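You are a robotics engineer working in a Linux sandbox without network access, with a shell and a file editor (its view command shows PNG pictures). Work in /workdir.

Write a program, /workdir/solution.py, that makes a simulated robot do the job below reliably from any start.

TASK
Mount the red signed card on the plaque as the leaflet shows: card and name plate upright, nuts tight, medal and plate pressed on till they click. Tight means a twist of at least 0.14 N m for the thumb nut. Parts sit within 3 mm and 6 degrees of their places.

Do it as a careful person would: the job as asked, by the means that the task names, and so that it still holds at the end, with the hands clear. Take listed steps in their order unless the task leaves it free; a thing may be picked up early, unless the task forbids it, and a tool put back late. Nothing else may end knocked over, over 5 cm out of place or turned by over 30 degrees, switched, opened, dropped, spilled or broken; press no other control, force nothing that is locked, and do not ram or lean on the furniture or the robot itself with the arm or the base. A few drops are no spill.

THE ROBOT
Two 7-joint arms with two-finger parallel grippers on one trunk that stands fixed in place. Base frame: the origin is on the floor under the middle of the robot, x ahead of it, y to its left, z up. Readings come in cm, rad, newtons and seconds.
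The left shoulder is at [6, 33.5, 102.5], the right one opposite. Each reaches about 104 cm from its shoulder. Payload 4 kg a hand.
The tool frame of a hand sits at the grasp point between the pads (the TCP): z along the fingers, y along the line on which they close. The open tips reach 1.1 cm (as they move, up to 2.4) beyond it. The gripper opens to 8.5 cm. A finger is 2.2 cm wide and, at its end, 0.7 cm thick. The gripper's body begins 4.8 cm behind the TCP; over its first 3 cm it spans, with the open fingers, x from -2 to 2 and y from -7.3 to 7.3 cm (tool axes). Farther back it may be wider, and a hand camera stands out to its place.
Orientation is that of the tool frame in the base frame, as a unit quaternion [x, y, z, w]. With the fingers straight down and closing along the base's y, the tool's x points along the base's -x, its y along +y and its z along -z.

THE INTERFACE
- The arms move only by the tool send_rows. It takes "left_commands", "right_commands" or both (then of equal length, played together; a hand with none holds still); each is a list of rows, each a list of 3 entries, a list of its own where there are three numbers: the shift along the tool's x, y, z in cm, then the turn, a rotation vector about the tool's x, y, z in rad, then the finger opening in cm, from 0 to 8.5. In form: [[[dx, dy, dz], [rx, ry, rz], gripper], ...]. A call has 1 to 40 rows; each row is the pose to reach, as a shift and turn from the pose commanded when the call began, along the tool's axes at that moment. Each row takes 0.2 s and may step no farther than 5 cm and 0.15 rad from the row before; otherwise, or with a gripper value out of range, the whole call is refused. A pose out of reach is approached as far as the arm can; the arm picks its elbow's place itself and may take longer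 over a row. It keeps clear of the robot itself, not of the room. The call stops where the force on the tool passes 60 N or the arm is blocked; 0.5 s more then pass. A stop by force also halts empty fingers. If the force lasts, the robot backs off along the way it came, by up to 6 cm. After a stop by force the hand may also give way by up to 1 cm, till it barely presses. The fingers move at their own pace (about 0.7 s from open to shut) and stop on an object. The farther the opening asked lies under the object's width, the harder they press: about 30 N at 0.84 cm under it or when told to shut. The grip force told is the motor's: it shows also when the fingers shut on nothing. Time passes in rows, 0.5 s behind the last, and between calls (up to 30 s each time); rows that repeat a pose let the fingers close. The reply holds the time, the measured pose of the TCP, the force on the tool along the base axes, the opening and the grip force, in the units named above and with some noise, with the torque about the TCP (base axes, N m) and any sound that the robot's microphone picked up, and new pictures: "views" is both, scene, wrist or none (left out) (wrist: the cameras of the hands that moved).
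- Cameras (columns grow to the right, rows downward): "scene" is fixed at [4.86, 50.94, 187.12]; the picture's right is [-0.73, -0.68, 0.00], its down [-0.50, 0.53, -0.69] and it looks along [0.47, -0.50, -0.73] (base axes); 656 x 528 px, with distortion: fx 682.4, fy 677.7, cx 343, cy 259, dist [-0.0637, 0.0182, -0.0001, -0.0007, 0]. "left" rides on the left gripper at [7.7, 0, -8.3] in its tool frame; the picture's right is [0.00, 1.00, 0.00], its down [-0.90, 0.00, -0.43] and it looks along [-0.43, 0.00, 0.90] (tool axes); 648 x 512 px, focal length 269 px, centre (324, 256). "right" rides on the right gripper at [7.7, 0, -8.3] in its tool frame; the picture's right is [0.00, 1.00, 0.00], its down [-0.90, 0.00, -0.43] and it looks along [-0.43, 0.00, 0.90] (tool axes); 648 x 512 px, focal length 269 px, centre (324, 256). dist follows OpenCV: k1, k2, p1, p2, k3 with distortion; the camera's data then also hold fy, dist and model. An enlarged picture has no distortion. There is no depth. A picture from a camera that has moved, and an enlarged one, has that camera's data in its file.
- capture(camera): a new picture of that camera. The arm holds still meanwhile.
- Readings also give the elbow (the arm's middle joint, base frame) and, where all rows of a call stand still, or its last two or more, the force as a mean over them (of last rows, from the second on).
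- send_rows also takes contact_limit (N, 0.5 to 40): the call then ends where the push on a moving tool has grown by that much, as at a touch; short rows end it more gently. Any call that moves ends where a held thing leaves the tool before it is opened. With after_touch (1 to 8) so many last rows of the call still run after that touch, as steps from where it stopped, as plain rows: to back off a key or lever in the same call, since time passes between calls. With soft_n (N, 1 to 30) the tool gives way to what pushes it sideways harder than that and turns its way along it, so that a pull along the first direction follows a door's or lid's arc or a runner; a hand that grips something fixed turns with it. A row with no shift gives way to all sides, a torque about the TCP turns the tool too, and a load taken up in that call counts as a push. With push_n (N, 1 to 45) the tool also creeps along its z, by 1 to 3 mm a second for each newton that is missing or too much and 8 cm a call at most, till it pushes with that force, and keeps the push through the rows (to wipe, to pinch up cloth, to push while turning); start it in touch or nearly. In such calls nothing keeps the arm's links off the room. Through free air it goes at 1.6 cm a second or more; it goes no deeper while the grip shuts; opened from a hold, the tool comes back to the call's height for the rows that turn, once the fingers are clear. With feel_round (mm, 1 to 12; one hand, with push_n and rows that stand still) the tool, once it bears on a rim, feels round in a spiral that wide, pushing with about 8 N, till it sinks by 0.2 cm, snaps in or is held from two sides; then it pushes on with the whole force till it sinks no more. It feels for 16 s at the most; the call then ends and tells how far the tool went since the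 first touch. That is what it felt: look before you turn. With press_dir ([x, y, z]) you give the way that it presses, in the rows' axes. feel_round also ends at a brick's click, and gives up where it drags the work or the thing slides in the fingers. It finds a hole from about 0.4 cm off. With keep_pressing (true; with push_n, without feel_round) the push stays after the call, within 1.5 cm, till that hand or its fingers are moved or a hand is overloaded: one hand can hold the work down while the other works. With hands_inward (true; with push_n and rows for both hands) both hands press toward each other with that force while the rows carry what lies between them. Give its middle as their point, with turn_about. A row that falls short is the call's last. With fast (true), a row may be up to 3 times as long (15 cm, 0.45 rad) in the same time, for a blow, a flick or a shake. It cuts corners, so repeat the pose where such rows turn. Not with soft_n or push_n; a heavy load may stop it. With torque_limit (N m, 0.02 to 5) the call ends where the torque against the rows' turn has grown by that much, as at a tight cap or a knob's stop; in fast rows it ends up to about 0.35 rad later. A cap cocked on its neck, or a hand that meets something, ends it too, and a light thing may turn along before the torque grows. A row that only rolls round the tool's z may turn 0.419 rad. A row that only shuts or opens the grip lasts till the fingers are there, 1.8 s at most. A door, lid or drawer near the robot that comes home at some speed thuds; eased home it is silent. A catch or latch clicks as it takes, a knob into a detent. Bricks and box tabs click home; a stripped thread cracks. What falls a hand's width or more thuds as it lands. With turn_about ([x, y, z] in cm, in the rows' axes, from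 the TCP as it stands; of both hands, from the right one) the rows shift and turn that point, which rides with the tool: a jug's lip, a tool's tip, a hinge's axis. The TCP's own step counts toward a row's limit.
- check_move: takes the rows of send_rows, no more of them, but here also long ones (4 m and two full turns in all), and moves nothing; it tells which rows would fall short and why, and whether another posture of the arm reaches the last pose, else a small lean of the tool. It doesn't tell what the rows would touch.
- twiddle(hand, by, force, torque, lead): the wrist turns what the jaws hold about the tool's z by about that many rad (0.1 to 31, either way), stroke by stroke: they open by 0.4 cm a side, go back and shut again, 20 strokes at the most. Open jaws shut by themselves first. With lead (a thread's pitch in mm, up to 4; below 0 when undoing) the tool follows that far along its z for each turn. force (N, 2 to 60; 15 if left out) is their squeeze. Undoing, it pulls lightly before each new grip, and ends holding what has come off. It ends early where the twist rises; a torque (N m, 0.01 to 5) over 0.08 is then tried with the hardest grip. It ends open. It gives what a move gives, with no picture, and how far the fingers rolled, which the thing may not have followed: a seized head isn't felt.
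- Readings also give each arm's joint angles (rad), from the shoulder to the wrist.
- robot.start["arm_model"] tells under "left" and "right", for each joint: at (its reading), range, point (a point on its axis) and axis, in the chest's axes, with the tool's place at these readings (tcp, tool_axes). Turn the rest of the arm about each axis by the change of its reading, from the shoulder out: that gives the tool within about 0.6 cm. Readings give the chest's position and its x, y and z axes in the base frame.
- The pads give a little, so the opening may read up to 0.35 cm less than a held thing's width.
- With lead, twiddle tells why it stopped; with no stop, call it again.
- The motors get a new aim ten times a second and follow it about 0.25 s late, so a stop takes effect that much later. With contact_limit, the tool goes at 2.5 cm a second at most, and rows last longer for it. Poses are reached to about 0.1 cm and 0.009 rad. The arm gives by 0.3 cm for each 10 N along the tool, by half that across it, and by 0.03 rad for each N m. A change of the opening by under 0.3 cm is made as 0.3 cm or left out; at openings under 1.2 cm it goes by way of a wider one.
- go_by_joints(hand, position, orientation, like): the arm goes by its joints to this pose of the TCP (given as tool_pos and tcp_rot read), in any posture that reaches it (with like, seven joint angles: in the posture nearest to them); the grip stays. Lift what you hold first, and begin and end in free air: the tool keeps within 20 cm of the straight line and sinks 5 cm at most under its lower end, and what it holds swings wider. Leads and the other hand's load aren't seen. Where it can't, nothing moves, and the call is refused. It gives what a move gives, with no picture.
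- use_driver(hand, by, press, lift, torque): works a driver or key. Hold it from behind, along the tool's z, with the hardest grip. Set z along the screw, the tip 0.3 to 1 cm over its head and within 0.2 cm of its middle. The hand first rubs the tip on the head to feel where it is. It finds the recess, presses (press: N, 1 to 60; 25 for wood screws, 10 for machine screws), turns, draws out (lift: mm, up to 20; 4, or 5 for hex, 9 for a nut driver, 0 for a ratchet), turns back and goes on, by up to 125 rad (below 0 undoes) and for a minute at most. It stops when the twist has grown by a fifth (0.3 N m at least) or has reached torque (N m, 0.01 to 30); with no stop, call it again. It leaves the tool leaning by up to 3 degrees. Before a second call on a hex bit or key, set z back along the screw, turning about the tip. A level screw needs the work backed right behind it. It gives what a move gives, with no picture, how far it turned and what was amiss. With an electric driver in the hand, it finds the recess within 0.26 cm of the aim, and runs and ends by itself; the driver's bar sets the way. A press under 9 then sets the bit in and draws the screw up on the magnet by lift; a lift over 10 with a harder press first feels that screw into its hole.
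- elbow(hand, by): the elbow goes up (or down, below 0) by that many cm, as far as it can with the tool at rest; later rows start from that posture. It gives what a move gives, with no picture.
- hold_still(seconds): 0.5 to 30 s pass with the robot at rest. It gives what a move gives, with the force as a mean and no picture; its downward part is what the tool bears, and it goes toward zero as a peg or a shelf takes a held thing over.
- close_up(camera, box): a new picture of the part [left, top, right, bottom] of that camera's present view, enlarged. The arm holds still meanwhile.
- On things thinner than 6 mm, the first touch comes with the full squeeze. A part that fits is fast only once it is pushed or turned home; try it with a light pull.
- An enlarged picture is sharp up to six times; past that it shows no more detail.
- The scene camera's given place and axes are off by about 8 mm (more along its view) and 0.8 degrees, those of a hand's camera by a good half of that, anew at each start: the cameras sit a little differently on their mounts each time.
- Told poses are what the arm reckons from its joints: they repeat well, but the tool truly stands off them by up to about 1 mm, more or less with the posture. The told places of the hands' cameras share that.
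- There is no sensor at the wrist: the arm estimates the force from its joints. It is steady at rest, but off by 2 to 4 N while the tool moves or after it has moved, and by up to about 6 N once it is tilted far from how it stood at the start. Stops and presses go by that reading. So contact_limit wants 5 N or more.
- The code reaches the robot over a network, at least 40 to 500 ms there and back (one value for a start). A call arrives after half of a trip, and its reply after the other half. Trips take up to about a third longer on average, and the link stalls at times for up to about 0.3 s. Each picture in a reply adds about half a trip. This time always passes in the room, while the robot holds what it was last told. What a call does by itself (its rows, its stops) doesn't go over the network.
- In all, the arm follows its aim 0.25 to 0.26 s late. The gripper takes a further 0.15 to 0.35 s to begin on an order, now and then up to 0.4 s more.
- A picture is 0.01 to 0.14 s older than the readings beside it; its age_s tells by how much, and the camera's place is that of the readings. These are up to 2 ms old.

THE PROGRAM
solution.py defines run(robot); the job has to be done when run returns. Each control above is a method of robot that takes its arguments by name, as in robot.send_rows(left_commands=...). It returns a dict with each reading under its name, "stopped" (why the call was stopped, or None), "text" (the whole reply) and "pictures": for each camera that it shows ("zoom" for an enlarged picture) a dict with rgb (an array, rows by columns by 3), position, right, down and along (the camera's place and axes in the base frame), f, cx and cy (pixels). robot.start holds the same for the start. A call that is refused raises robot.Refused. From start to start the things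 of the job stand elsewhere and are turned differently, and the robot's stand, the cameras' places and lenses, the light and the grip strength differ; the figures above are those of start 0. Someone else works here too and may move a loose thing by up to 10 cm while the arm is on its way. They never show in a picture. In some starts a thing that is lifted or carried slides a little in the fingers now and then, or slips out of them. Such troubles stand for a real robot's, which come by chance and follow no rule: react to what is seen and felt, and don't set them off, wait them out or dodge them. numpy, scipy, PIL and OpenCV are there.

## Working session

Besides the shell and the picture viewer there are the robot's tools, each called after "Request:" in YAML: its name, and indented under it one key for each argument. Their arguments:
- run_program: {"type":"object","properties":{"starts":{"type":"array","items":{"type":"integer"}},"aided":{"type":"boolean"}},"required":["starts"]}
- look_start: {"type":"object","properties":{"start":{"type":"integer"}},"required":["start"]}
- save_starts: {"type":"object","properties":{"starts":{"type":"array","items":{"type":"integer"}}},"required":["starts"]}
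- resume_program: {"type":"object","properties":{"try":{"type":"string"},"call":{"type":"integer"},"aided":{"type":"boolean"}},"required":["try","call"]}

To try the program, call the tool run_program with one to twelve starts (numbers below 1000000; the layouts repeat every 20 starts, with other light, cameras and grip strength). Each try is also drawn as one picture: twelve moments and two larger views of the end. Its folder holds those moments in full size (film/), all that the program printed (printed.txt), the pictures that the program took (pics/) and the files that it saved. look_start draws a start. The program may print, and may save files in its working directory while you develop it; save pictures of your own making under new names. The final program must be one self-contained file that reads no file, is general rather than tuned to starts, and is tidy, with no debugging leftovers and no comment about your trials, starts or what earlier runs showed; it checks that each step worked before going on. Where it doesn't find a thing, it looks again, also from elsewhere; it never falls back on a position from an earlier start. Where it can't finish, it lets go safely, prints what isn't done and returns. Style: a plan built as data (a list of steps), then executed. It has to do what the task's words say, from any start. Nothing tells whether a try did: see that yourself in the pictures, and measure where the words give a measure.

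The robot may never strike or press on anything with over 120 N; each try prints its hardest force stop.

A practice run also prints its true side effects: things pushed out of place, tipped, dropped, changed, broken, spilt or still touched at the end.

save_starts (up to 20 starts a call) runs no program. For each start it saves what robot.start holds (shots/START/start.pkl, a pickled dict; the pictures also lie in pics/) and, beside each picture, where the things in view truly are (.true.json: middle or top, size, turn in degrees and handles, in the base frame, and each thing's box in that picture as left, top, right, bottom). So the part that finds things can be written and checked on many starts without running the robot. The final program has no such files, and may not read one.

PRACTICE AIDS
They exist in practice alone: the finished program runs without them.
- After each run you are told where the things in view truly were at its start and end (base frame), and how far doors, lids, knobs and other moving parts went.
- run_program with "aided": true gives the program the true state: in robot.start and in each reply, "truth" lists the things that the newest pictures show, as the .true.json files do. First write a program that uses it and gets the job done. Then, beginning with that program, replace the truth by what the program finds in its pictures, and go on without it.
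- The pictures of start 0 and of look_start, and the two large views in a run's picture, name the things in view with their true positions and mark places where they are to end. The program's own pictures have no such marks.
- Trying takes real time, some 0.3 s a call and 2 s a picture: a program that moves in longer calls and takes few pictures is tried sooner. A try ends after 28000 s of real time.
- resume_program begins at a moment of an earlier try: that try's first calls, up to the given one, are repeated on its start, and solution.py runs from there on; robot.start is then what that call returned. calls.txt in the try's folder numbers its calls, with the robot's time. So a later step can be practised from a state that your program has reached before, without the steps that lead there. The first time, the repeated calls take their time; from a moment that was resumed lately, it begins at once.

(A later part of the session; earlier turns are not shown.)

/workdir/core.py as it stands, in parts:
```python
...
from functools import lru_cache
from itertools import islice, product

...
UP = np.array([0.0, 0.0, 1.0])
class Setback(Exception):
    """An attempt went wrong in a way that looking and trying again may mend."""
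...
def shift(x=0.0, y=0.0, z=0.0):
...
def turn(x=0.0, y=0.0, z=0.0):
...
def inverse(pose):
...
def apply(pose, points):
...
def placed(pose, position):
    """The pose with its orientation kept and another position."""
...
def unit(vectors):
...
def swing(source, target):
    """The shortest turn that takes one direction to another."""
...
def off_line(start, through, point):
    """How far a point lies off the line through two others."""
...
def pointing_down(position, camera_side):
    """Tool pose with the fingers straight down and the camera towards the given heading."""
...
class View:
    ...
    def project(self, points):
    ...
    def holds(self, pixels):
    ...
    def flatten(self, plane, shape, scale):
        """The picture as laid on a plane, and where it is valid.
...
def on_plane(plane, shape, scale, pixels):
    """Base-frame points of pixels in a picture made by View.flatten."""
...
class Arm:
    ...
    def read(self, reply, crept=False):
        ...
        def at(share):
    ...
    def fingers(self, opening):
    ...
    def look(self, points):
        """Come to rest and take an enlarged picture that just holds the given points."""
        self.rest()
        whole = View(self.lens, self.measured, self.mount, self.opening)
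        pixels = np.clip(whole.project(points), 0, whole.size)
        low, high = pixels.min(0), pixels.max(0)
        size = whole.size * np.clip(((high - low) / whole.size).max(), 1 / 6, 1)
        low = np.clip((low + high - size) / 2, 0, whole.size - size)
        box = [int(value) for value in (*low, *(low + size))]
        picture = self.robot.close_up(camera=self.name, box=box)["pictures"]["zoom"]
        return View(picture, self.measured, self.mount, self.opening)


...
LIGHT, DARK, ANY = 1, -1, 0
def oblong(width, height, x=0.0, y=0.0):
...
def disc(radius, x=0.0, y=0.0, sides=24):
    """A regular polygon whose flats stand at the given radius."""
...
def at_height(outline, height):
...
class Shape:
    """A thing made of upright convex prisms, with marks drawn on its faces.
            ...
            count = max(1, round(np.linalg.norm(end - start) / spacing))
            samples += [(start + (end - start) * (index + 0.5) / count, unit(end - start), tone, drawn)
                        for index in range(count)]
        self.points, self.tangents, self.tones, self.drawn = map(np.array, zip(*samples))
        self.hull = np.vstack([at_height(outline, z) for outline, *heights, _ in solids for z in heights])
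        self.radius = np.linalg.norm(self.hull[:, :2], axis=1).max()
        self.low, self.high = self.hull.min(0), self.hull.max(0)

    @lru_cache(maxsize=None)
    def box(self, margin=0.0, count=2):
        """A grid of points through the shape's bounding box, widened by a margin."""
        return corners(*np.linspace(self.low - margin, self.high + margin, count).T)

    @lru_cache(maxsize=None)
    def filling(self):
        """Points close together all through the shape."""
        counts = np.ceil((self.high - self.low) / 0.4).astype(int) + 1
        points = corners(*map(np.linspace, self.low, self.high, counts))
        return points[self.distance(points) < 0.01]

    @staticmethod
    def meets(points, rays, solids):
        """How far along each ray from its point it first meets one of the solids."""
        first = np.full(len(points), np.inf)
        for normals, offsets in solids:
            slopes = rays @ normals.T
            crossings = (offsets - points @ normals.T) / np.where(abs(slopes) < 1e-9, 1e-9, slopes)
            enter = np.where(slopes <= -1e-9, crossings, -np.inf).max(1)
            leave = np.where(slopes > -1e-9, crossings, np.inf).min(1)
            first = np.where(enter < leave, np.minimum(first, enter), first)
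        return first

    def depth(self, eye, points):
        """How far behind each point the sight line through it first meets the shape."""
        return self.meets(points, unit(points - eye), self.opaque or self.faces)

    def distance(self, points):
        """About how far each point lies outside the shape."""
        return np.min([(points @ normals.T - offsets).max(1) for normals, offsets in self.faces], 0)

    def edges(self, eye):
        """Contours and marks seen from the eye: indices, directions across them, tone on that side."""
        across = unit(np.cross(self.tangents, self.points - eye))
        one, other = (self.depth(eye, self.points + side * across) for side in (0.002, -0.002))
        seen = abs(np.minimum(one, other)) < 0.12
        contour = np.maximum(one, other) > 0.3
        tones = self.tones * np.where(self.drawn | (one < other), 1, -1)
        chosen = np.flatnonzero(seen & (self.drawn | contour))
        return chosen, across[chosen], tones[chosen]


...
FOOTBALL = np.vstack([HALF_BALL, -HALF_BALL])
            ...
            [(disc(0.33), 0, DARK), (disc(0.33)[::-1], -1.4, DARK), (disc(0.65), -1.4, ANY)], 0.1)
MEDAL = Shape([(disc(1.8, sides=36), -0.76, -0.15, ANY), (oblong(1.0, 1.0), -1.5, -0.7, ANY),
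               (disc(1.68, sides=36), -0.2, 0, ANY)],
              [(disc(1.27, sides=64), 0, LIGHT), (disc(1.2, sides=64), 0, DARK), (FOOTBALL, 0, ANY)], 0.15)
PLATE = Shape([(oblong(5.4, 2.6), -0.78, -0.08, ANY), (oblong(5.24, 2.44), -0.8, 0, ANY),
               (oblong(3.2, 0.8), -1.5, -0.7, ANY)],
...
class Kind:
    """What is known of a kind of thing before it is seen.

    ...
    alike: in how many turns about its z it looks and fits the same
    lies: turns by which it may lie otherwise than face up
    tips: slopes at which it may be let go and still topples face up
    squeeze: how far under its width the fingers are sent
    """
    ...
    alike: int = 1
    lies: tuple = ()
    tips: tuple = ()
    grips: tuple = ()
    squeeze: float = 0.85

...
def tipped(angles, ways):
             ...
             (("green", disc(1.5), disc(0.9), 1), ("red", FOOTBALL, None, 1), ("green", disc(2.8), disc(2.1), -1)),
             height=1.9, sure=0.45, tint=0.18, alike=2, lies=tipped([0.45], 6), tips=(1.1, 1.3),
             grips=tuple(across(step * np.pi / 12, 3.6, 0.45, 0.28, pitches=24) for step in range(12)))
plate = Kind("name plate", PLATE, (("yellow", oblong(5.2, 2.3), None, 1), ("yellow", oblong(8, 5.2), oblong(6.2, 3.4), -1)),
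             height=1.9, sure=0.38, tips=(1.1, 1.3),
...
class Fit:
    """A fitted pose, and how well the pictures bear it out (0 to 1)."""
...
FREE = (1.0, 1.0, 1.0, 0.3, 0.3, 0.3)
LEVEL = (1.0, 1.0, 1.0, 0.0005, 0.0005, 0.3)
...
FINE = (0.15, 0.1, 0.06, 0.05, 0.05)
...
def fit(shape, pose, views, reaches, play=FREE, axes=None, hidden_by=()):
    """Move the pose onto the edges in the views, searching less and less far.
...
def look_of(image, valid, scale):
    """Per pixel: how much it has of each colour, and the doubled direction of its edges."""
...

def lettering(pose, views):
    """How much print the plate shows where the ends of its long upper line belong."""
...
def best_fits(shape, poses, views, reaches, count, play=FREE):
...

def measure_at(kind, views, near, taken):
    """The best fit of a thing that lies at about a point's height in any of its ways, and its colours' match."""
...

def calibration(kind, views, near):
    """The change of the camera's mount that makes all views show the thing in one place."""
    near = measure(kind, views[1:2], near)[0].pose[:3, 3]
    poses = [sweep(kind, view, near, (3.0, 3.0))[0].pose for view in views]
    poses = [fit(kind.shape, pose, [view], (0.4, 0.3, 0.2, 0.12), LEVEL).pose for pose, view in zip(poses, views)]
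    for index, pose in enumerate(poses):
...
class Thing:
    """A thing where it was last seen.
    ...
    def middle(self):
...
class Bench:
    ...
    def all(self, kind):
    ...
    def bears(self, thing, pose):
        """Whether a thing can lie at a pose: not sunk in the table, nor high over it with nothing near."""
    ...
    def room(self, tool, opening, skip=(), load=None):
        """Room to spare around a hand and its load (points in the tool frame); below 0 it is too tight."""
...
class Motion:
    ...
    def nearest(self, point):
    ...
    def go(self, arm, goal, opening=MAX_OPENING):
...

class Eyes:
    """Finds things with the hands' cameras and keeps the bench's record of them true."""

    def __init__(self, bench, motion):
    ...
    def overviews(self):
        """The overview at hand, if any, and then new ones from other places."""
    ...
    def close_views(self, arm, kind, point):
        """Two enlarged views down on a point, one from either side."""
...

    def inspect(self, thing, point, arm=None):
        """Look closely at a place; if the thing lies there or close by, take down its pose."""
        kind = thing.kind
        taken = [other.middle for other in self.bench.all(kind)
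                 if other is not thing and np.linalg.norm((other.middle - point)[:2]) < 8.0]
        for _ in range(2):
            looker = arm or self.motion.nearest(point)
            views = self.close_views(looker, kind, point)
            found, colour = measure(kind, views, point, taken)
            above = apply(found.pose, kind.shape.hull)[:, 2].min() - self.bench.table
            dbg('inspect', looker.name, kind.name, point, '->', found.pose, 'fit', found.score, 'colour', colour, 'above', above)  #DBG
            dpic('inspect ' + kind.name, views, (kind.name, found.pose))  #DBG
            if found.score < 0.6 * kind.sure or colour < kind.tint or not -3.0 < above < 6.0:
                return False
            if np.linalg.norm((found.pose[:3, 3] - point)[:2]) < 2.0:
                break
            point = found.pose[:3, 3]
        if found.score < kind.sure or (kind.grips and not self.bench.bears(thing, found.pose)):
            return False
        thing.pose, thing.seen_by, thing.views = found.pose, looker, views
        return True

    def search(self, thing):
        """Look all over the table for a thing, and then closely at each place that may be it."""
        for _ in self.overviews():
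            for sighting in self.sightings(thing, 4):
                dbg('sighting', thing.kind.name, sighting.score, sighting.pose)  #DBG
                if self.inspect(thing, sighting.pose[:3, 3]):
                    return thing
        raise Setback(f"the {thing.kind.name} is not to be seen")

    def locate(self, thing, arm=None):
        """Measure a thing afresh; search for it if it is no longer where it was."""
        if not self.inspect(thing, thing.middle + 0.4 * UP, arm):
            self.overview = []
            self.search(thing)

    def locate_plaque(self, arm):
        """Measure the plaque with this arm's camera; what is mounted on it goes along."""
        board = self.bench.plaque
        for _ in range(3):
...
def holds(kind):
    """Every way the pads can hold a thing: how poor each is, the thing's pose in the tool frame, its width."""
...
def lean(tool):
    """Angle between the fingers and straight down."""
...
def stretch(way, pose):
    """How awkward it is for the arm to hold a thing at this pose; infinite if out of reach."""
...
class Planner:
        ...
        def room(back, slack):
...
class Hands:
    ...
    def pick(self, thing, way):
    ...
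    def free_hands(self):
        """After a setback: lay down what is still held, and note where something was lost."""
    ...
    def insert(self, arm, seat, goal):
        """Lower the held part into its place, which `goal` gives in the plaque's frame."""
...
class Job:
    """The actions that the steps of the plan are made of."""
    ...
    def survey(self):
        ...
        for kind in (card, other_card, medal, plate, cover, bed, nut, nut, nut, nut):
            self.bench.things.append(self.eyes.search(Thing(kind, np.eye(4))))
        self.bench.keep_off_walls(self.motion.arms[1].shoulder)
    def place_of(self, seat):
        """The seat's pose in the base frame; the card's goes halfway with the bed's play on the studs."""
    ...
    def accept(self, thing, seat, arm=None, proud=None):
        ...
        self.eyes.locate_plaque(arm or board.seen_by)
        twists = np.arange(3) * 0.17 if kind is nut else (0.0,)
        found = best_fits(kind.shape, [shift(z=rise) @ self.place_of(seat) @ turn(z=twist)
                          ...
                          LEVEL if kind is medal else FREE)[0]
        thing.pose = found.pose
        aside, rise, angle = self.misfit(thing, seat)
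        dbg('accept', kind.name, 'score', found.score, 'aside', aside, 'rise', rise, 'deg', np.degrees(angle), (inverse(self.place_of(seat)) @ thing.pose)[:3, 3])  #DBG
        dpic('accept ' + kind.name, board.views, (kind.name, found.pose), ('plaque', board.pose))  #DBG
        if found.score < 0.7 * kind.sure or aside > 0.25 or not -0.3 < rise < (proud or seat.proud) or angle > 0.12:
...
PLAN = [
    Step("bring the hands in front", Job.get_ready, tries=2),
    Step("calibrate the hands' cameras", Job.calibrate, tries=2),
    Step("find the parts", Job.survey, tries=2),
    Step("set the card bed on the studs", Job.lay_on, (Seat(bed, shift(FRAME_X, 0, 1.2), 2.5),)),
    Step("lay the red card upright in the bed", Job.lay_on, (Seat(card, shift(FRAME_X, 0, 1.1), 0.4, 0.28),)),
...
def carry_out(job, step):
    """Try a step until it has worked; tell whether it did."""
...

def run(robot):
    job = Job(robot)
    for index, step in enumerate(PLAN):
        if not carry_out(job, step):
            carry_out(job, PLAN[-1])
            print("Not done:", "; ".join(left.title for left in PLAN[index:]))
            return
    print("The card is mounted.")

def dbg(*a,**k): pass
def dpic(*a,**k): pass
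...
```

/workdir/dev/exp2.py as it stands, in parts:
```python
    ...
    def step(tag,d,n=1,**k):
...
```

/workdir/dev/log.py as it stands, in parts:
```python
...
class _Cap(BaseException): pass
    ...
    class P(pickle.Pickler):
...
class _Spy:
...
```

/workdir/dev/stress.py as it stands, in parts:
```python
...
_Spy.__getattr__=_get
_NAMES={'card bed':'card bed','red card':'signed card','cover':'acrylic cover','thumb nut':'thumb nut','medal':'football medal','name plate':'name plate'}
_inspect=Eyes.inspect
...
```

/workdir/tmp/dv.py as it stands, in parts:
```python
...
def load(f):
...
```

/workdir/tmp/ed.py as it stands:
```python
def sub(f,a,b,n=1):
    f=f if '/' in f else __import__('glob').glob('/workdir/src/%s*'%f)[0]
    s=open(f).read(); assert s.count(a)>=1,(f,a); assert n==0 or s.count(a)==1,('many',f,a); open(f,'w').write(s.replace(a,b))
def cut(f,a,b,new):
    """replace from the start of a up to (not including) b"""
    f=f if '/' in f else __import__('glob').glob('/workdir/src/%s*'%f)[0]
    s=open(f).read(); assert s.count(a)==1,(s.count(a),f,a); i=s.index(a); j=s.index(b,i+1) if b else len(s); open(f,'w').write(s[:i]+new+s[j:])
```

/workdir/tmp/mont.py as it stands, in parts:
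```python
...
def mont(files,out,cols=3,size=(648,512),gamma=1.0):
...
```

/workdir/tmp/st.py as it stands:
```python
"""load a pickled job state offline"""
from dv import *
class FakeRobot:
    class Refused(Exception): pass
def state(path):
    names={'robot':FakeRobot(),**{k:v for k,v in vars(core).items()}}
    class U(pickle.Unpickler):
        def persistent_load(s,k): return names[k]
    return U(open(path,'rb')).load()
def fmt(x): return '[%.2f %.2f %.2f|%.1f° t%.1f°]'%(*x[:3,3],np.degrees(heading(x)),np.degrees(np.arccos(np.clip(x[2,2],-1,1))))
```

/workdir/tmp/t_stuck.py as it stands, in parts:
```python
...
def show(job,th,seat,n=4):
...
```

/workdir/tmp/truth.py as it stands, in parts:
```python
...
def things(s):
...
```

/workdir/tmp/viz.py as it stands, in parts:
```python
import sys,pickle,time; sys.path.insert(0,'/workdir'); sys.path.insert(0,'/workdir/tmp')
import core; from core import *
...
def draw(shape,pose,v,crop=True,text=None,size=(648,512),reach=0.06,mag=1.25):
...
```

View /tmp/a.png

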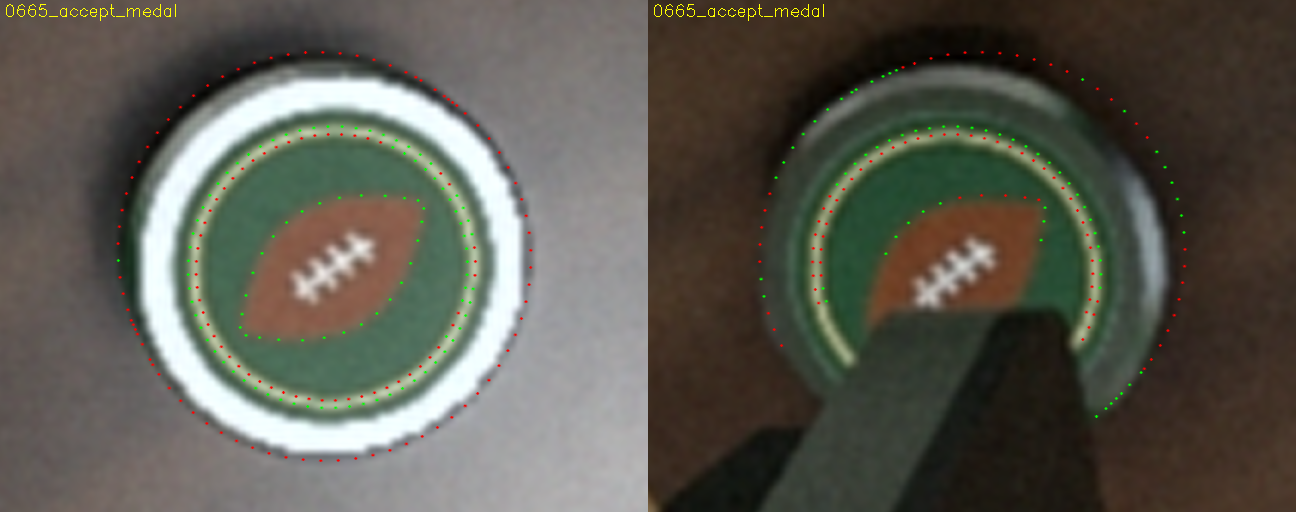

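```bash
cd /workdir && git init -q 2>/dev/null; cp -r src /tmp/src_021 && cat > /tmp/e3.py <<'EOF'
import sys; sys.path.insert(0,'/workdir/tmp')
from ed import *
sub('10','from itertools import islice, product','from itertools import chain, islice, product')
sub('30','''              [(disc(1.27, sides=64), 0, LIGHT), (disc(1.2, sides=64), 0, DARK), (FOOTBALL, 0, ANY)], 0.15)''',
'''              [(disc(1.27, sides=64), 0, LIGHT), (disc(1.2, sides=64), 0, DARK), (FOOTBALL, 0, ANY),
               (disc(1.72, sides=36), -0.78, ANY), (oblong(0.9, 0.9), -1.5, ANY)], 0.15)''')
sub('35','''    lies: turns by which it may lie otherwise than face up
''','''    lies: turns by which it may lie otherwise than face up
    tumbles: turns (about x and y) in which its colours do not show
''')
sub('35','''    lies: tuple = ()
''','''    lies: tuple = ()
    tumbles: tuple = ()
''')
sub('35','''             height=1.9, sure=0.45, tint=0.18, alike=2, lies=tipped([0.45], 6), tips=(1.1, 1.3),
''','''             height=1.9, sure=0.45, tint=0.18, alike=2, lies=tipped([0.45], 6), tips=(1.1, 1.3),
             tumbles=tuple((angle * x, angle * y) for angle in np.linspace(1.2, np.pi, 6) for x, y in ((1, 0), (0.7, 0.7))),
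''')
cut('50','@lru_cache(maxsize=None)\ndef stencils','def lettering','''@lru_cache(maxsize=None)
def stencils(kind, detail, tumble=()):
    """A scale (pixels to the cm), and for each heading of the thing the weights on each layer."""
    shape, lie = kind.shape, turn(*tumble)
    scale = np.clip(detail / shape.radius, 2.0, detail / 3.5)
    half = int((1.1 * shape.radius + 1.8) * scale)
    chosen, across, _ = shape.edges(apply(inverse(lie), [0.01, 0.01, 500.0]))
    level = abs(apply(lie, shape.tangents[chosen])[:, 2]) < 0.5
    points, across = apply(lie, shape.points[chosen[level]])[:, :2], apply(lie, across[level]) @ [1, 1j, 0]
    span = 2 * np.pi / (1 if tumble else kind.alike)
    count = max(1, round(span * shape.radius * scale / 2.5))
    result = []
    for angle in np.arange(count) * span / count:
        to_pixels = scale * turn(z=angle)[:2, :2].T
        columns, rows = np.round(points @ to_pixels + half).astype(int).T
        edges = np.zeros((2 * half + 1,) * 2, complex)
        np.add.at(edges, (rows, columns), (across * np.exp(1j * angle)) ** 2 / len(points))
        layers = {"cos": edges.real, "sin": edges.imag}
        for colour, outline, hole, weight in () if tumble else kind.paint:
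            area = np.zeros(edges.shape)
            for polygon, value in ((outline, 1), (hole, 0)):
                if polygon is not None:
                    cv2.fillPoly(area, [np.round(16 * (polygon @ to_pixels + half)).astype(np.int32)], value, shift=4)
            layers[colour] = layers.get(colour, 0) + weight * area / area.sum()
        result.append((angle, {name: layer.astype(np.float32) for name, layer in layers.items()}))
    return scale, result


def sweep(kind, view, middle, extent, count=1, tumble=()):
    """The likeliest level poses of a thing within `extent` (x, y) of a point, at its height.

    With a tumble, they are poses so turned from facing the camera, and go by the edges alone.
    """
    scale, headings = stencils(kind, 36 if max(extent) < 8 or kind is cover else 20, tumble)
    plane = shift(*middle) @ swing(UP, unit(view.eye - middle) if tumble else UP)
    border = len(headings[0][1]["cos"]) // 2
    size = tuple(2 * (int(length * scale) + border) + 1 for length in extent)
    fine = int(np.ceil(7 / scale))
    layers = look_of(*view.flatten(plane, (size[0] * fine, size[1] * fine), scale * fine), scale * fine)
    layers = {name: cv2.resize(layers[name], size, interpolation=cv2.INTER_AREA) for name in headings[0][1]}
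    best = angles = None
    for angle, weights in headings:
        cues = {name: cv2.matchTemplate(layers[name], stencil, cv2.TM_CCORR) for name, stencil in weights.items()}
        cues["cos"] += cues.pop("sin")
        scores = np.prod([np.maximum(cue, 0) + 0.03 for cue in cues.values()], 0) ** (1 / len(cues))
        if best is None:
            best, angles = scores, np.full(scores.shape, angle)
        angles[scores > best] = angle
        best = np.maximum(best, scores)
    found = []
    for _ in range(count):
        row, column = np.unravel_index(best.argmax(), best.shape)
        pose = placed(plane, on_plane(plane, size, scale, [column + border, row + border]))
        found.append(Fit(pose @ turn(z=angles[row, column]) @ turn(*tumble), float(best[row, column])))
        cv2.circle(best, (int(column), int(row)), int(1.3 * kind.shape.radius * scale), -9.0, -1)
    return found


''')
cut('50','def measure_at(','def calibration(','''def settle(kind, views, guesses, taken=()):
    """The best fit to all views, given for each a list of poses that may look right from there."""
    shape, poses = kind.shape, []
    reach = np.clip(0.08 * shape.radius, 0.35, 0.6)
    for view, own in zip(views, guesses):
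        for found in best_fits(shape, own, [view], (reach, 0.7 * reach, 0.4 * reach, 0.1), 3):
            sight = unit(found.pose[:3, 3] - view.eye)
            poses += [shift(*sight * depth) @ found.pose for depth in (-1.6, -0.8, 0.0, 0.8, 1.6)]
    poses = [found.pose @ turn(z=twist) for found in best_fits(shape, poses, views, (reach, 0.6 * reach, 0.12), 4)
             for twist in ((-0.17, 0.0, 0.17) if kind is nut else (0.0,))]
    fits = (found for found in best_fits(shape, poses, views, FINE, len(poses))
            if all(np.linalg.norm(found.pose[:3, 3] - point) > 1.3 for point in taken)
            and all(view.holds(view.project(found.pose[:3, 3])) for view in views))
    return next(fits, Fit(np.eye(4), 0.0))


def measure_at(kind, views, near, taken):
    """The best fit of a thing that lies at about a point's height in any of its ways, and its colours' match."""
    colour, guesses = 0.0, [[] for _ in views]
    for view, own in zip(views, guesses):
        sightings = (sighting for sighting in sweep(kind, view, near, (3.0, 3.0), 1 + len(taken))
                     if all(off_line(view.eye, sighting.pose[:3, 3], point) > 1.3 for point in taken))
        for sighting in islice(sightings, 1):
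            colour = max(colour, sighting.score)
            own += [sighting.pose @ turn(z=end) @ lie
                    for end in ((0.0,) if kind.alike > 1 else (0.0, np.pi)) for lie in (np.eye(4), *kind.lies)]
    return settle(kind, views, guesses, taken), colour


def measure(kind, views, near, taken=()):
    """Fit a thing that lies near a point, or above or below it; also tell how well its colours match.

    taken: the middles of other things like it, which are to be passed over
    """
    results = []
    for place in near + np.outer((0.0, 2.2, -2.2), UP):
        results.append(measure_at(kind, views, place, taken))
        found = results[-1][0]
        if found.score > kind.sure and abs(found.pose[2, 3] - place[2]) > 1.0:
            results.append(measure_at(kind, views, found.pose[:3, 3], taken))
        best = max((found for found, _ in results), key=lambda found: found.score)
        if best.score > 1.45 * kind.sure:
            break
    if kind.tumbles and best.score < kind.sure:
        found = settle(kind, views, [[sweep(kind, view, near, (3.5, 3.5), 1, tumble)[0].pose for tumble in kind.tumbles]
                                     for view in views])
        if found.score > best.score and found.pose[2, 2] < 0.5:
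            return found, 2.0 * kind.tint
    if kind is plate and lettering(best.pose @ turn(z=np.pi), views) > lettering(best.pose, views):
        best = fit(kind.shape, best.pose @ turn(z=np.pi), views, FINE)
    return best, max(colour for _, colour in results)


''')
sub('70','''

class Eyes:''','''
CONVINCING = 0.21    # a fit's score times its colours' match, from which no other place need be looked at


class Eyes:''')
cut('70','    def inspect(','    def locate_plaque','''    def inspect(self, thing, point, arm=None):
        """Look closely at a place: how convincing it is that the thing lies there or close by, and the thing so seen."""
        kind = thing.kind
        taken = [other.middle for other in self.bench.all(kind)
                 if other is not thing and np.linalg.norm((other.middle - point)[:2]) < 8.0]
        for _ in range(2):
            looker = arm or self.motion.nearest(point)
            views = self.close_views(looker, kind, point)
            found, colour = measure(kind, views, point, taken)
            above = apply(found.pose, kind.shape.hull)[:, 2].min() - self.bench.table
            dbg('inspect', looker.name, kind.name, point, '->', found.pose, 'fit', found.score, 'colour', colour, 'above', above)  #DBG
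            dpic('inspect ' + kind.name, views, (kind.name, found.pose))  #DBG
            if found.score < 0.6 * kind.sure or colour < kind.tint or not -3.0 < above < 6.0:
                return 0.0, None
            if np.linalg.norm((found.pose[:3, 3] - point)[:2]) < 2.0:
                break
            point = found.pose[:3, 3]
        if found.score < kind.sure or (kind.grips and not self.bench.bears(thing, found.pose)):
            return 0.0, None
        return found.score * colour, Thing(kind, found.pose, looker, views)

    def looks_everywhere(self, thing):
        """Close looks at each place on the table that may be the thing."""
        for _ in self.overviews():
            for sighting in self.sightings(thing, 4):
                dbg('sighting', thing.kind.name, sighting.score, sighting.pose)  #DBG
                yield self.inspect(thing, sighting.pose[:3, 3])

    def looks_from_last_place(self, thing, arm):
        """Close looks where the thing was, then all over the table afresh, then all round where it was."""
        yield self.inspect(thing, thing.middle + 0.4 * UP, arm)
        self.overview = []
        yield from self.looks_everywhere(thing)
        for point in at_height(disc(4.5, *thing.middle[:2], sides=6), self.bench.table + thing.kind.height):
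            yield self.inspect(thing, point)

    @staticmethod
    def believe(thing, looks):
        """Take down the first of some looks that is convincing, or else the best."""
        best, seen = 0.0, None
        for look in looks:
            best, seen = max((best, seen), look, key=lambda look: look[0])
            if best > CONVINCING:
                break
        if seen is None:
            raise Setback(f"the {thing.kind.name} is not to be seen")
        thing.pose, thing.seen_by, thing.views = seen.pose, seen.seen_by, seen.views
        return thing

    def search(self, kind):
        """Find a thing of a kind that is not on the bench's record yet."""
        thing = Thing(kind, np.eye(4))
        self.bench.things.append(self.believe(thing, self.looks_everywhere(thing)))

    def locate(self, thing, arm=None):
        """Measure a thing afresh; search for it if it is no longer where it was."""
        self.believe(thing, self.looks_from_last_place(thing, arm))

''')
sub('10','from itertools import chain, islice, product','from itertools import islice, product')
sub('95','self.bench.things.append(self.eyes.search(Thing(kind, np.eye(4))))','self.eyes.search(kind)')
cut('95','        twists = np.arange(3) * 0.17','        thing.pose = found.pose','''        poses = [shift(z=rise) @ self.place_of(seat) @ turn(z=twist)
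                 for rise in (0.0, 0.4) for twist in ((0.0, 0.17, 0.34) if kind is nut else (0.0,))]
        for close in (False, True):
            views = self.eyes.close_views(board.seen_by, kind, poses[0][:3, 3]) if close else board.views
            found = best_fits(kind.shape, poses, views, (0.3, 0.2, *FINE), 1, LEVEL if kind is medal else FREE)[0]
            if found.score > 1.1 * kind.sure:
                break
''')
sub('95',"dpic('accept ' + kind.name, board.views,","dpic('accept ' + kind.name, views,")
cut('95','def run(robot):',None,'''def run(robot):
    job = Job(robot)
    undone = list(PLAN)
    while undone and carry_out(job, undone[0]):
        undone.pop(0)
    if len(undone) > 1 and carry_out(job, undone[-1]):
        undone.pop()
    print("Not done: " + "; ".join(step.title for step in undone) if undone else "The card is mounted.")
''')
EOF
rm -rf .git; python3 /tmp/e3.py && ./build.py && cat > tmp/t_tumble.py <<'EOF'
from dv import *
import re
fs=sys.argv[1:]
ims=[]
for f in fs:
    vs,pairs=load(f); n=int(f.split('/')[-1][:4]); log=open('/'.join(f.split('/')[:-2])+'/log.txt').read()
    m=re.search(r'#%d inspect \w+ medal \[(.*?)\]'%n,log); near=np.array(m[1].split(),float)
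    t=time.time(); F,c=measure(medal,vs,near)
    print(f[8:30],n,'%.2f %.2f'%(F.score,c),F.pose[:3,3],'tilt %.0f'%np.degrees(np.arccos(F.pose[2,2])),'%.1fs'%(time.time()-t),flush=True)
    if len(ims)<6: ims+=[draw(MEDAL,F.pose,v) for v in vs]
mont(ims,'/tmp/a.png',2)
EOF
cd tmp && python3 t_tumble.py ../runs/020_start101/dbg/04[79]5_inspect_medal.pkl ../runs/020_start106/dbg/0652_inspect_medal.pkl ../runs/020_start101/dbg/05[0-4]*_inspect_medal.pkl
```

```text
020_start101/dbg/0475_ 475 0.50 0.36 [ 38.153 -23.116  94.644] tilt 109 9.5s
020_start101/dbg/0495_ 495 0.37 0.36 [ 40.955 -13.726  98.831] tilt 103 11.0s
020_start106/dbg/0652_ 652 0.68 0.26 [ 48.461 -14.717  94.868] tilt 61 6.7s
020_start101/dbg/0501_ 501 0.36 0.36 [41.585 -9.916 95.369] tilt 177 8.4s
020_start101/dbg/0507_ 507 0.34 0.36 [ 40.056 -12.784  96.091] tilt 98 9.0s
020_start101/dbg/0533_ 533 0.36 0.36 [41.687 -9.917 95.803] tilt 159 8.5s
020_start101/dbg/0539_ 539 0.33 0.36 [41.493 -9.9   96.801] tilt 127 8.2s
020_start101/dbg/0545_ 545 0.38 0.36 [41.485 -9.797 95.924] tilt 167 8.1s
```

View /tmp/a.png

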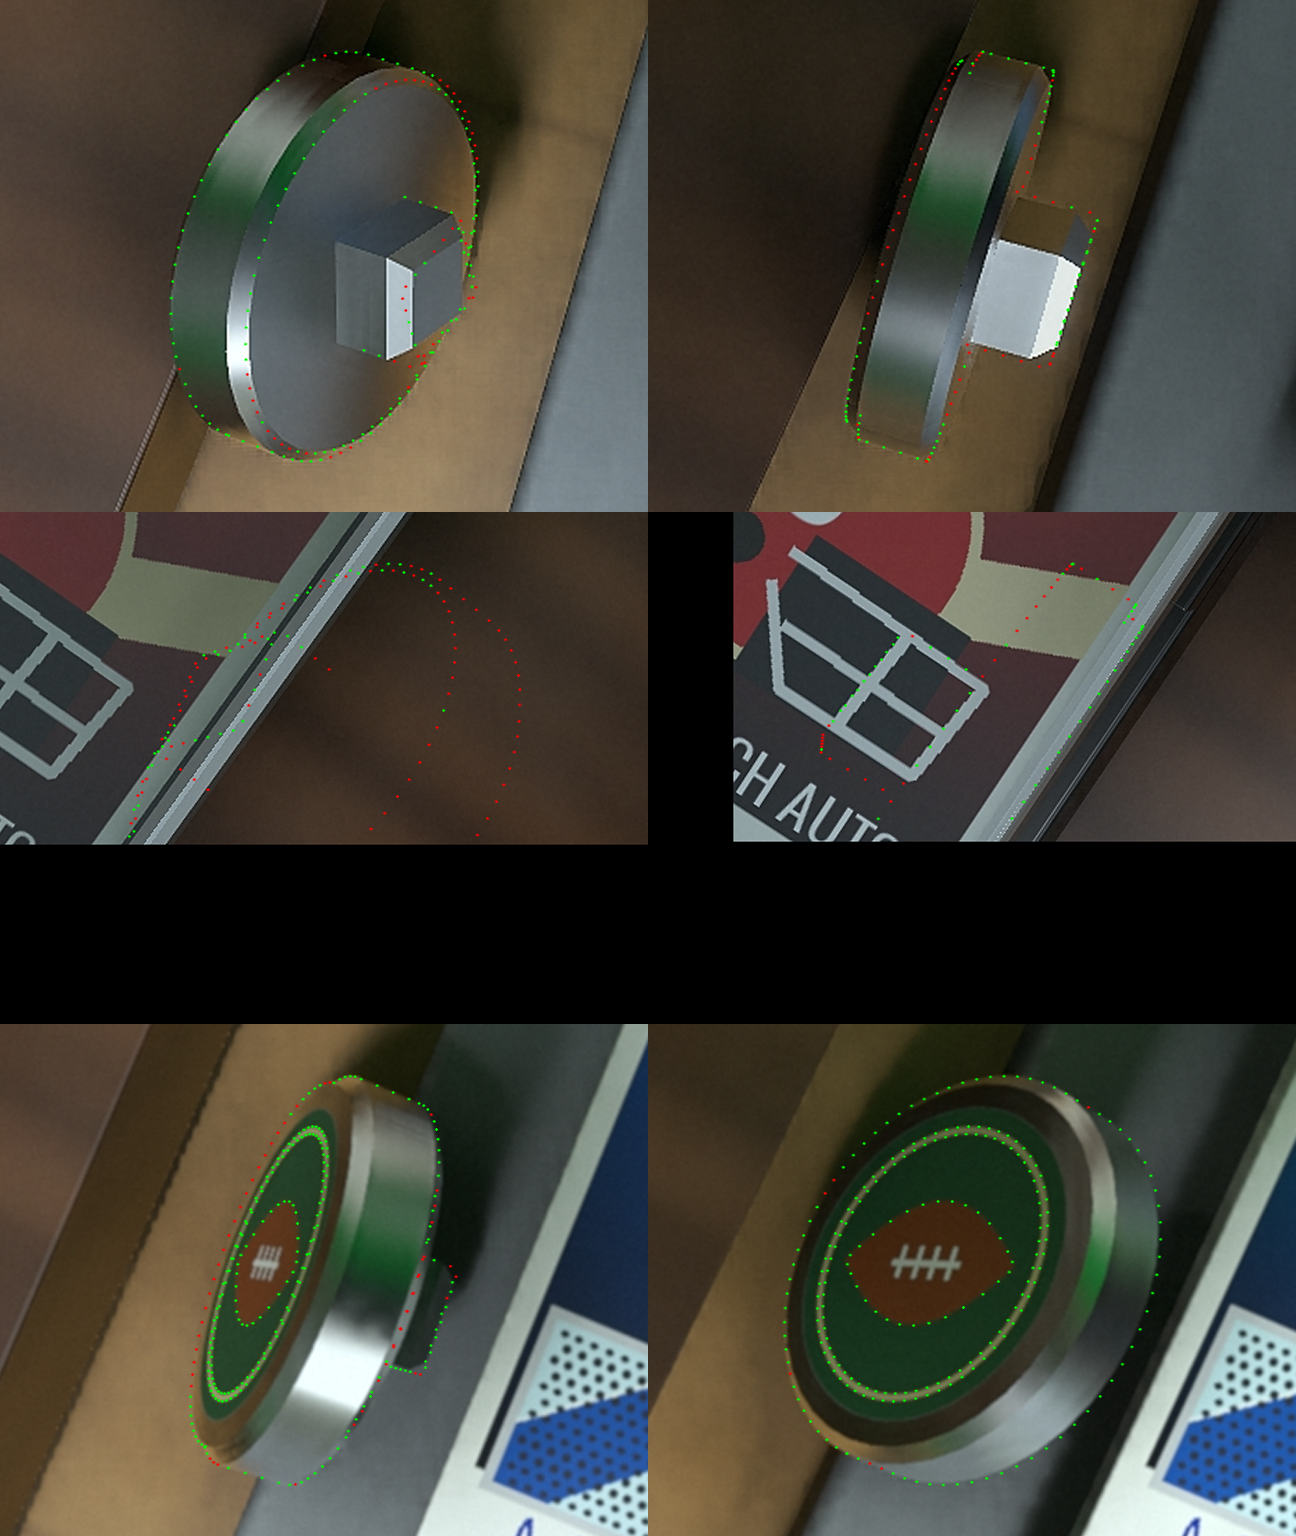

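```bash
cd /workdir && cat > /tmp/e4.py <<'EOF'
import sys; sys.path.insert(0,'/workdir/tmp')
from ed import *
cut('30','MEDAL = Shape','PLATE = Shape','''MEDAL = Shape([(disc(1.8, sides=36), -0.7, -0.13, ANY), (disc(1.68, sides=36), -0.8, 0, ANY),
               (oblong(1.0, 1.0), -1.35, -0.7, ANY), (oblong(0.72, 0.72), -1.5, -0.7, ANY)],
              [(disc(1.27, sides=64), 0, LIGHT), (disc(1.2, sides=64), 0, DARK), (FOOTBALL, 0, ANY),
               (disc(1.68, sides=36), -0.8, ANY), (oblong(0.72, 0.72), -1.5, ANY)], 0.15)
''')
sub('50','return found, 2.0 * kind.tint','return found, found.score')
EOF
python3 /tmp/e4.py && ./build.py && cd tmp && python3 t_tumble.py ../runs/020_start101/dbg/04[79]5_inspect_medal.pkl ../runs/020_start106/dbg/0652_inspect_medal.pkl ../runs/021_start12[0-4]/dbg/009*_inspect_medal.pkl; grep -h "inspect.*medal" ../runs/021_start12[0-4]/log.txt | cut -c1-150; cat t_stuck.py t_flip.py
```

```text
020_start101/dbg/0475_ 475 0.72 0.72 [ 38.143 -23.119  94.631] tilt 110 9.1s
020_start101/dbg/0495_ 495 0.37 0.37 [41.473 -9.796 96.429] tilt 148 8.6s
020_start106/dbg/0652_ 652 0.69 0.26 [ 48.461 -14.72   94.866] tilt 61 6.6s
021_start120/dbg/0095_ 95 0.81 0.58 [ 43.276 -23.302  95.368] tilt 10 1.6s
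021_start121/dbg/0096_ 96 0.79 0.71 [ 31.96  -30.338  95.656] tilt 0 1.7s
021_start122/dbg/0094_ 94 0.80 0.35 [ 41.101 -33.478  95.395] tilt 26 1.6s
021_start123/dbg/0093_ 93 0.84 0.66 [ 49.247 -33.104  95.281] tilt 0 1.6s
021_start124/dbg/0094_ 94 0.84 0.62 [ 38.068 -29.167  94.467] tilt 0 1.7s
 187 #95 inspect right medal [43.400 -23.253 94.838] -> [43.28 -23.30 95.37|30.0° t9.6°] fit 0.82 colour 0.58 above 0.84
 190 #96 inspect right medal [31.898 -30.584 94.878] -> [31.96 -30.34 95.66|90.3° t0.3°] fit 0.79 colour 0.71 above 1.18
 201 #94 inspect right medal [41.202 -33.460 94.962] -> [41.10 -33.48 95.40|64.9° t26.3°] fit 0.79 colour 0.35 above 0.77
 184 #93 inspect right medal [49.237 -33.260 94.860] -> [49.25 -33.10 95.29|39.1° t0.2°] fit 0.84 colour 0.66 above 0.83
 190 #94 inspect right medal [38.278 -28.870 94.873] -> [38.07 -29.17 94.47|2.2° t0.2°] fit 0.84 colour 0.62 above -0.00
from st import *
import time
def fix(job):
    for a in job.motion.arms: a.failures=[]; a.width=0.
def show(job,th,seat,n=4):
    for _ in range(n):
        t=time.time()
        try: w=job.planner.next_transfer(th,job.place_of(seat))
        except Setback as e: print('  FAIL',e,'%.1fs'%(time.time()-t)); return
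        print('  ',w.arm.name,'final' if w.final else 'relay' if w.width else 'drag','w',w.width,'pick',fmt(th.pose@inverse(w.held)),'goal',fmt(w.goal),'tool',fmt(w.goal@inverse(w.held)),'%.1fs'%(time.time()-t))
        if w.final: return
        th.pose=job.bench.resting(th,w.goal)
        print('     lies',fmt(th.pose))
if __name__=='__main__':
  for path,kind,step,(x,y,z,h,t) in (('../runs/018_start81/state_5_585.pkl',cover,5,(40.53,-4.55,95.79,83.4,42.5)),('../runs/018_start88/state_3_166.pkl',bed,3,(41.28,9.60,95.33,87.7,20.6))):
    job=state(path); fix(job); th=job.bench.all(kind)[0]
    print(path,'plaque',fmt(job.bench.plaque.pose))
    import glob
    for f in sorted(glob.glob(path.rsplit('/',1)[0]+'/dbg/*inspect_'+kind.name.replace(' ','_')+'.pkl')):
        v,p=load(f)
        if abs(np.degrees(tilt(p[0][1]))-t)<1 and np.linalg.norm(p[0][1][:2,3]-(x,y))<.5: th.pose=p[0][1]; print(f,fmt(th.pose),th.pose[:3,2]); break
    show(job,th,PLAN[step].arguments[0])
from t_stuck import *
import glob
for s in sys.argv[1:]:
  job=state(glob.glob(f'../runs/019_start{s}/state_10_*.pkl')[0]); B=job.bench
  for kind,step in ((medal,10),(plate,11)):
    th=B.all(kind)[0]; home=th.pose
    for lie in (turn(x=np.pi),turn(x=np.pi/2)):
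        th.pose=B.resting(th,shift(*home[:3,3])@turn(z=heading(home))@lie); print(s,kind.name,fmt(th.pose)); show(job,th,PLAN[step].arguments[0],1)
    th.pose=home
```

```bash
cd /workdir/tmp && cat > t_tumble2.py <<'EOF'
from t_stuck import *
import glob
job=state(glob.glob('../runs/020_start101/state_10_*.pkl')[0]); B=job.bench
vs,_=load('../runs/020_start101/dbg/0475_inspect_medal.pkl')
F,c=measure(medal,vs,np.array([39.025,-22.878,96.317])); th=B.all(medal)[0]; th.pose=F.pose; print(fmt(th.pose),B.bears(th,th.pose))
show(job,th,PLAN[10].arguments[0],3)
EOF
python3 t_tumble2.py; python3 t_flip.py 92 97
```

```text
[38.14 -23.12 94.63|-169.8° t109.6°] True
   right relay w 3.6 pick [37.28 -23.51 96.71|91.1° t148.3°] goal [34.77 -35.56 95.70|120.5° t74.5°] tool [33.43 -36.35 97.37|30.5° t164.5°] 4.7s
     lies [34.77 -35.56 95.62|120.5° t74.5°]
   right final w 3.6 pick [35.91 -34.89 96.83|30.5° t143.0°] goal [42.53 -19.19 95.86|83.2° t0.3°] tool [41.72 -19.10 97.46|-7.0° t142.3°] 1.2s
92 medal [28.23 -22.05 93.78|73.4° t180.0°]
   right relay w 3.6 pick [28.78 -23.06 96.23|-61.6° t135.0°] goal [33.76 -30.00 95.70|15.8° t74.5°] tool [32.40 -27.71 96.16|-59.3° t119.5°] 5.4s
     lies [33.76 -30.00 95.51|15.8° t74.5°]
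92 medal [28.23 -22.05 95.58|73.4° t90.0°]
   right relay w 3.6 pick [28.55 -22.14 97.45|-16.6° t157.5°] goal [30.96 -30.04 95.70|90.8° t63.0°] tool [30.41 -30.05 97.51|0.8° t175.5°] 2.9s
     lies [30.96 -30.04 95.55|90.8° t63.0°]
92 name plate [52.27 -38.44 92.98|72.6° t180.0°]
   right drag w 0.0 pick [52.27 -38.44 96.88|-17.4° t180.0°] goal [49.32 -37.85 92.98|72.6° t180.0°] tool [49.32 -37.85 96.88|-17.4° t180.0°] 1.9s
     lies [49.32 -37.85 92.98|72.6° t180.0°]
92 name plate [52.27 -38.44 94.28|72.6° t90.0°]
   right relay w 5.4 pick [51.88 -38.32 95.97|-17.4° t180.0°] goal [33.76 -30.00 95.24|150.8° t74.4°] tool [33.35 -30.74 96.76|60.8° t164.4°] 0.4s
     lies [33.76 -30.00 95.23|150.8° t74.4°]
97 medal [28.94 -13.22 93.69|112.8° t180.0°]
   right relay w 3.6 pick [28.36 -11.84 95.64|112.8° t135.0°] goal [33.23 -22.29 95.61|118.0° t74.5°] tool [32.16 -20.28 96.53|-62.0° t119.5°] 3.1s
     lies [33.23 -22.29 95.52|118.0° t74.5°]
97 medal [28.94 -13.22 94.69|112.8° t90.0°]
   right relay w 3.6 pick [29.24 -13.10 96.56|22.8° t157.5°] goal [33.23 -22.29 95.61|118.0° t63.0°] tool [32.74 -22.55 97.42|28.0° t175.5°] 2.9s
     lies [33.23 -22.29 95.46|118.0° t63.0°]
97 name plate [30.83 -33.46 93.68|151.5° t180.0°]
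   left relay w 5.4 pick [31.47 -32.28 95.55|-118.5° t120.0°] goal [31.11 17.86 95.17|148.0° t74.5°] tool [29.97 16.03 95.96|-122.0° t134.5°] 1.1s
     lies [31.11 17.86 95.15|148.0° t74.5°]
97 name plate [30.83 -33.46 94.19|151.5° t90.0°]
   left final w 5.4 pick [31.61 -32.03 94.99|-118.5° t127.5°] goal [34.06 6.62 95.92|172.6° t0.3°] tool [33.96 5.83 97.55|-97.7° t142.6°] 0.3s
```

```bash
cd /workdir && cat > /tmp/e5.py <<'EOF'
import sys; sys.path.insert(0,'/workdir/tmp')
from ed import *
sub('50','''    near = measure(kind, views[1:2], near)[0].pose[:3, 3]
    poses = [sweep(kind, view, near, (3.0, 3.0))[0].pose for view in views]
''','''    found, _ = measure(kind, views[1:2], near)
    if found.score < 0.6 * kind.sure:
        return np.eye(4), 0.0
    poses = [sweep(kind, view, found.pose[:3, 3], (3.0, 3.0))[0].pose for view in views]
''')
EOF
python3 /tmp/e5.py; cat > dev/tumble.py <<'EOF'
# practice only: lays the medal and the plate down wrong side up, to exercise the recovery
import random,zlib
_rng=random.Random(zlib.crc32(os.getcwd().encode())); _S['cap']=1500
_J={}
_spy_get=_Spy.__getattr__
def _truth(r):
    t=r.get('truth'); t=t.get('things') if isinstance(t,dict) else t
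    return t or []
def _get(s,name):
    call=_spy_get(s,name)
    if name!='close_up': return call
    def look(**k):
        r=call(**k); _J['truth']=_truth(r); return r
    return look
_Spy.__getattr__=_get
_NAMES={'medal':'football medal','name plate':'name plate'}
_inspect=Eyes.inspect
def _insp(self,thing,point,arm=None):
    out=_inspect(self,thing,point,arm)
    T=[t for t in _J.get('truth',[]) if t['name']==_NAMES.get(thing.kind.name) and 'centre' in t]
    if T: t=T[0]; dbg('      truth',out[0],t['centre'],'yaw',t.get('yaw'),'tilt',t.get('tilt'))
    return out
Eyes.inspect=_insp
def _tumble(job,kind):
    th=job.bench.all(kind)[0]; P=job.planner; B=job.bench
    picks=[w for c,w in P.picks(th,th.pose) if lean(w.held)>0.6 and w.width>3]; _rng.shuffle(picks)
    for w in picks[:12]:
        for _ in range(300):
            rest=B.all(card_rest)[0]; spot=(rest.pose@shift(_rng.uniform(-13,-2),_rng.uniform(-6,-2),0))[:3,3]
            tool=pointing_down(spot,_rng.uniform(-np.pi,np.pi))@turn(y=_rng.choice((-1,1))*1.1)
            pose=placed(tool@w.held,[spot[0],spot[1],B.table+5.5])
            if pose[2,2]<-0.15 and stretch(w,pose)<2.5 and B.room(pose@inverse(w.held),w.width+1,(th,))>0.5:
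                if th.seen_by is not w.arm: job.eyes.locate(th,w.arm)
                job.hands.pick(th,w); job.motion.go(w.arm,pose@inverse(w.held)); w.arm.fingers(w.width+1); w.arm.rest()
                dbg('TUMBLED',kind.name,pose); job.hands.free_hands(); return
    dbg('no tumble',kind.name)
def _run(robot):
    job=Job(robot)
    for step in PLAN[:3]:
        if not carry_out(job,step): return
    for kind,step in ((medal,PLAN[10]),(plate,PLAN[11])):
        try: _tumble(job,kind)
        except Setback as e: dbg('tumble setback',e)
        if not carry_out(job,replace(step,patience=500) if 0 else step): print('GAVE UP',step.title)
    carry_out(job,PLAN[-1])
EOF
./build.py dev/tumble.py && python3 -c "import solution"
```

```text
(no output)
```

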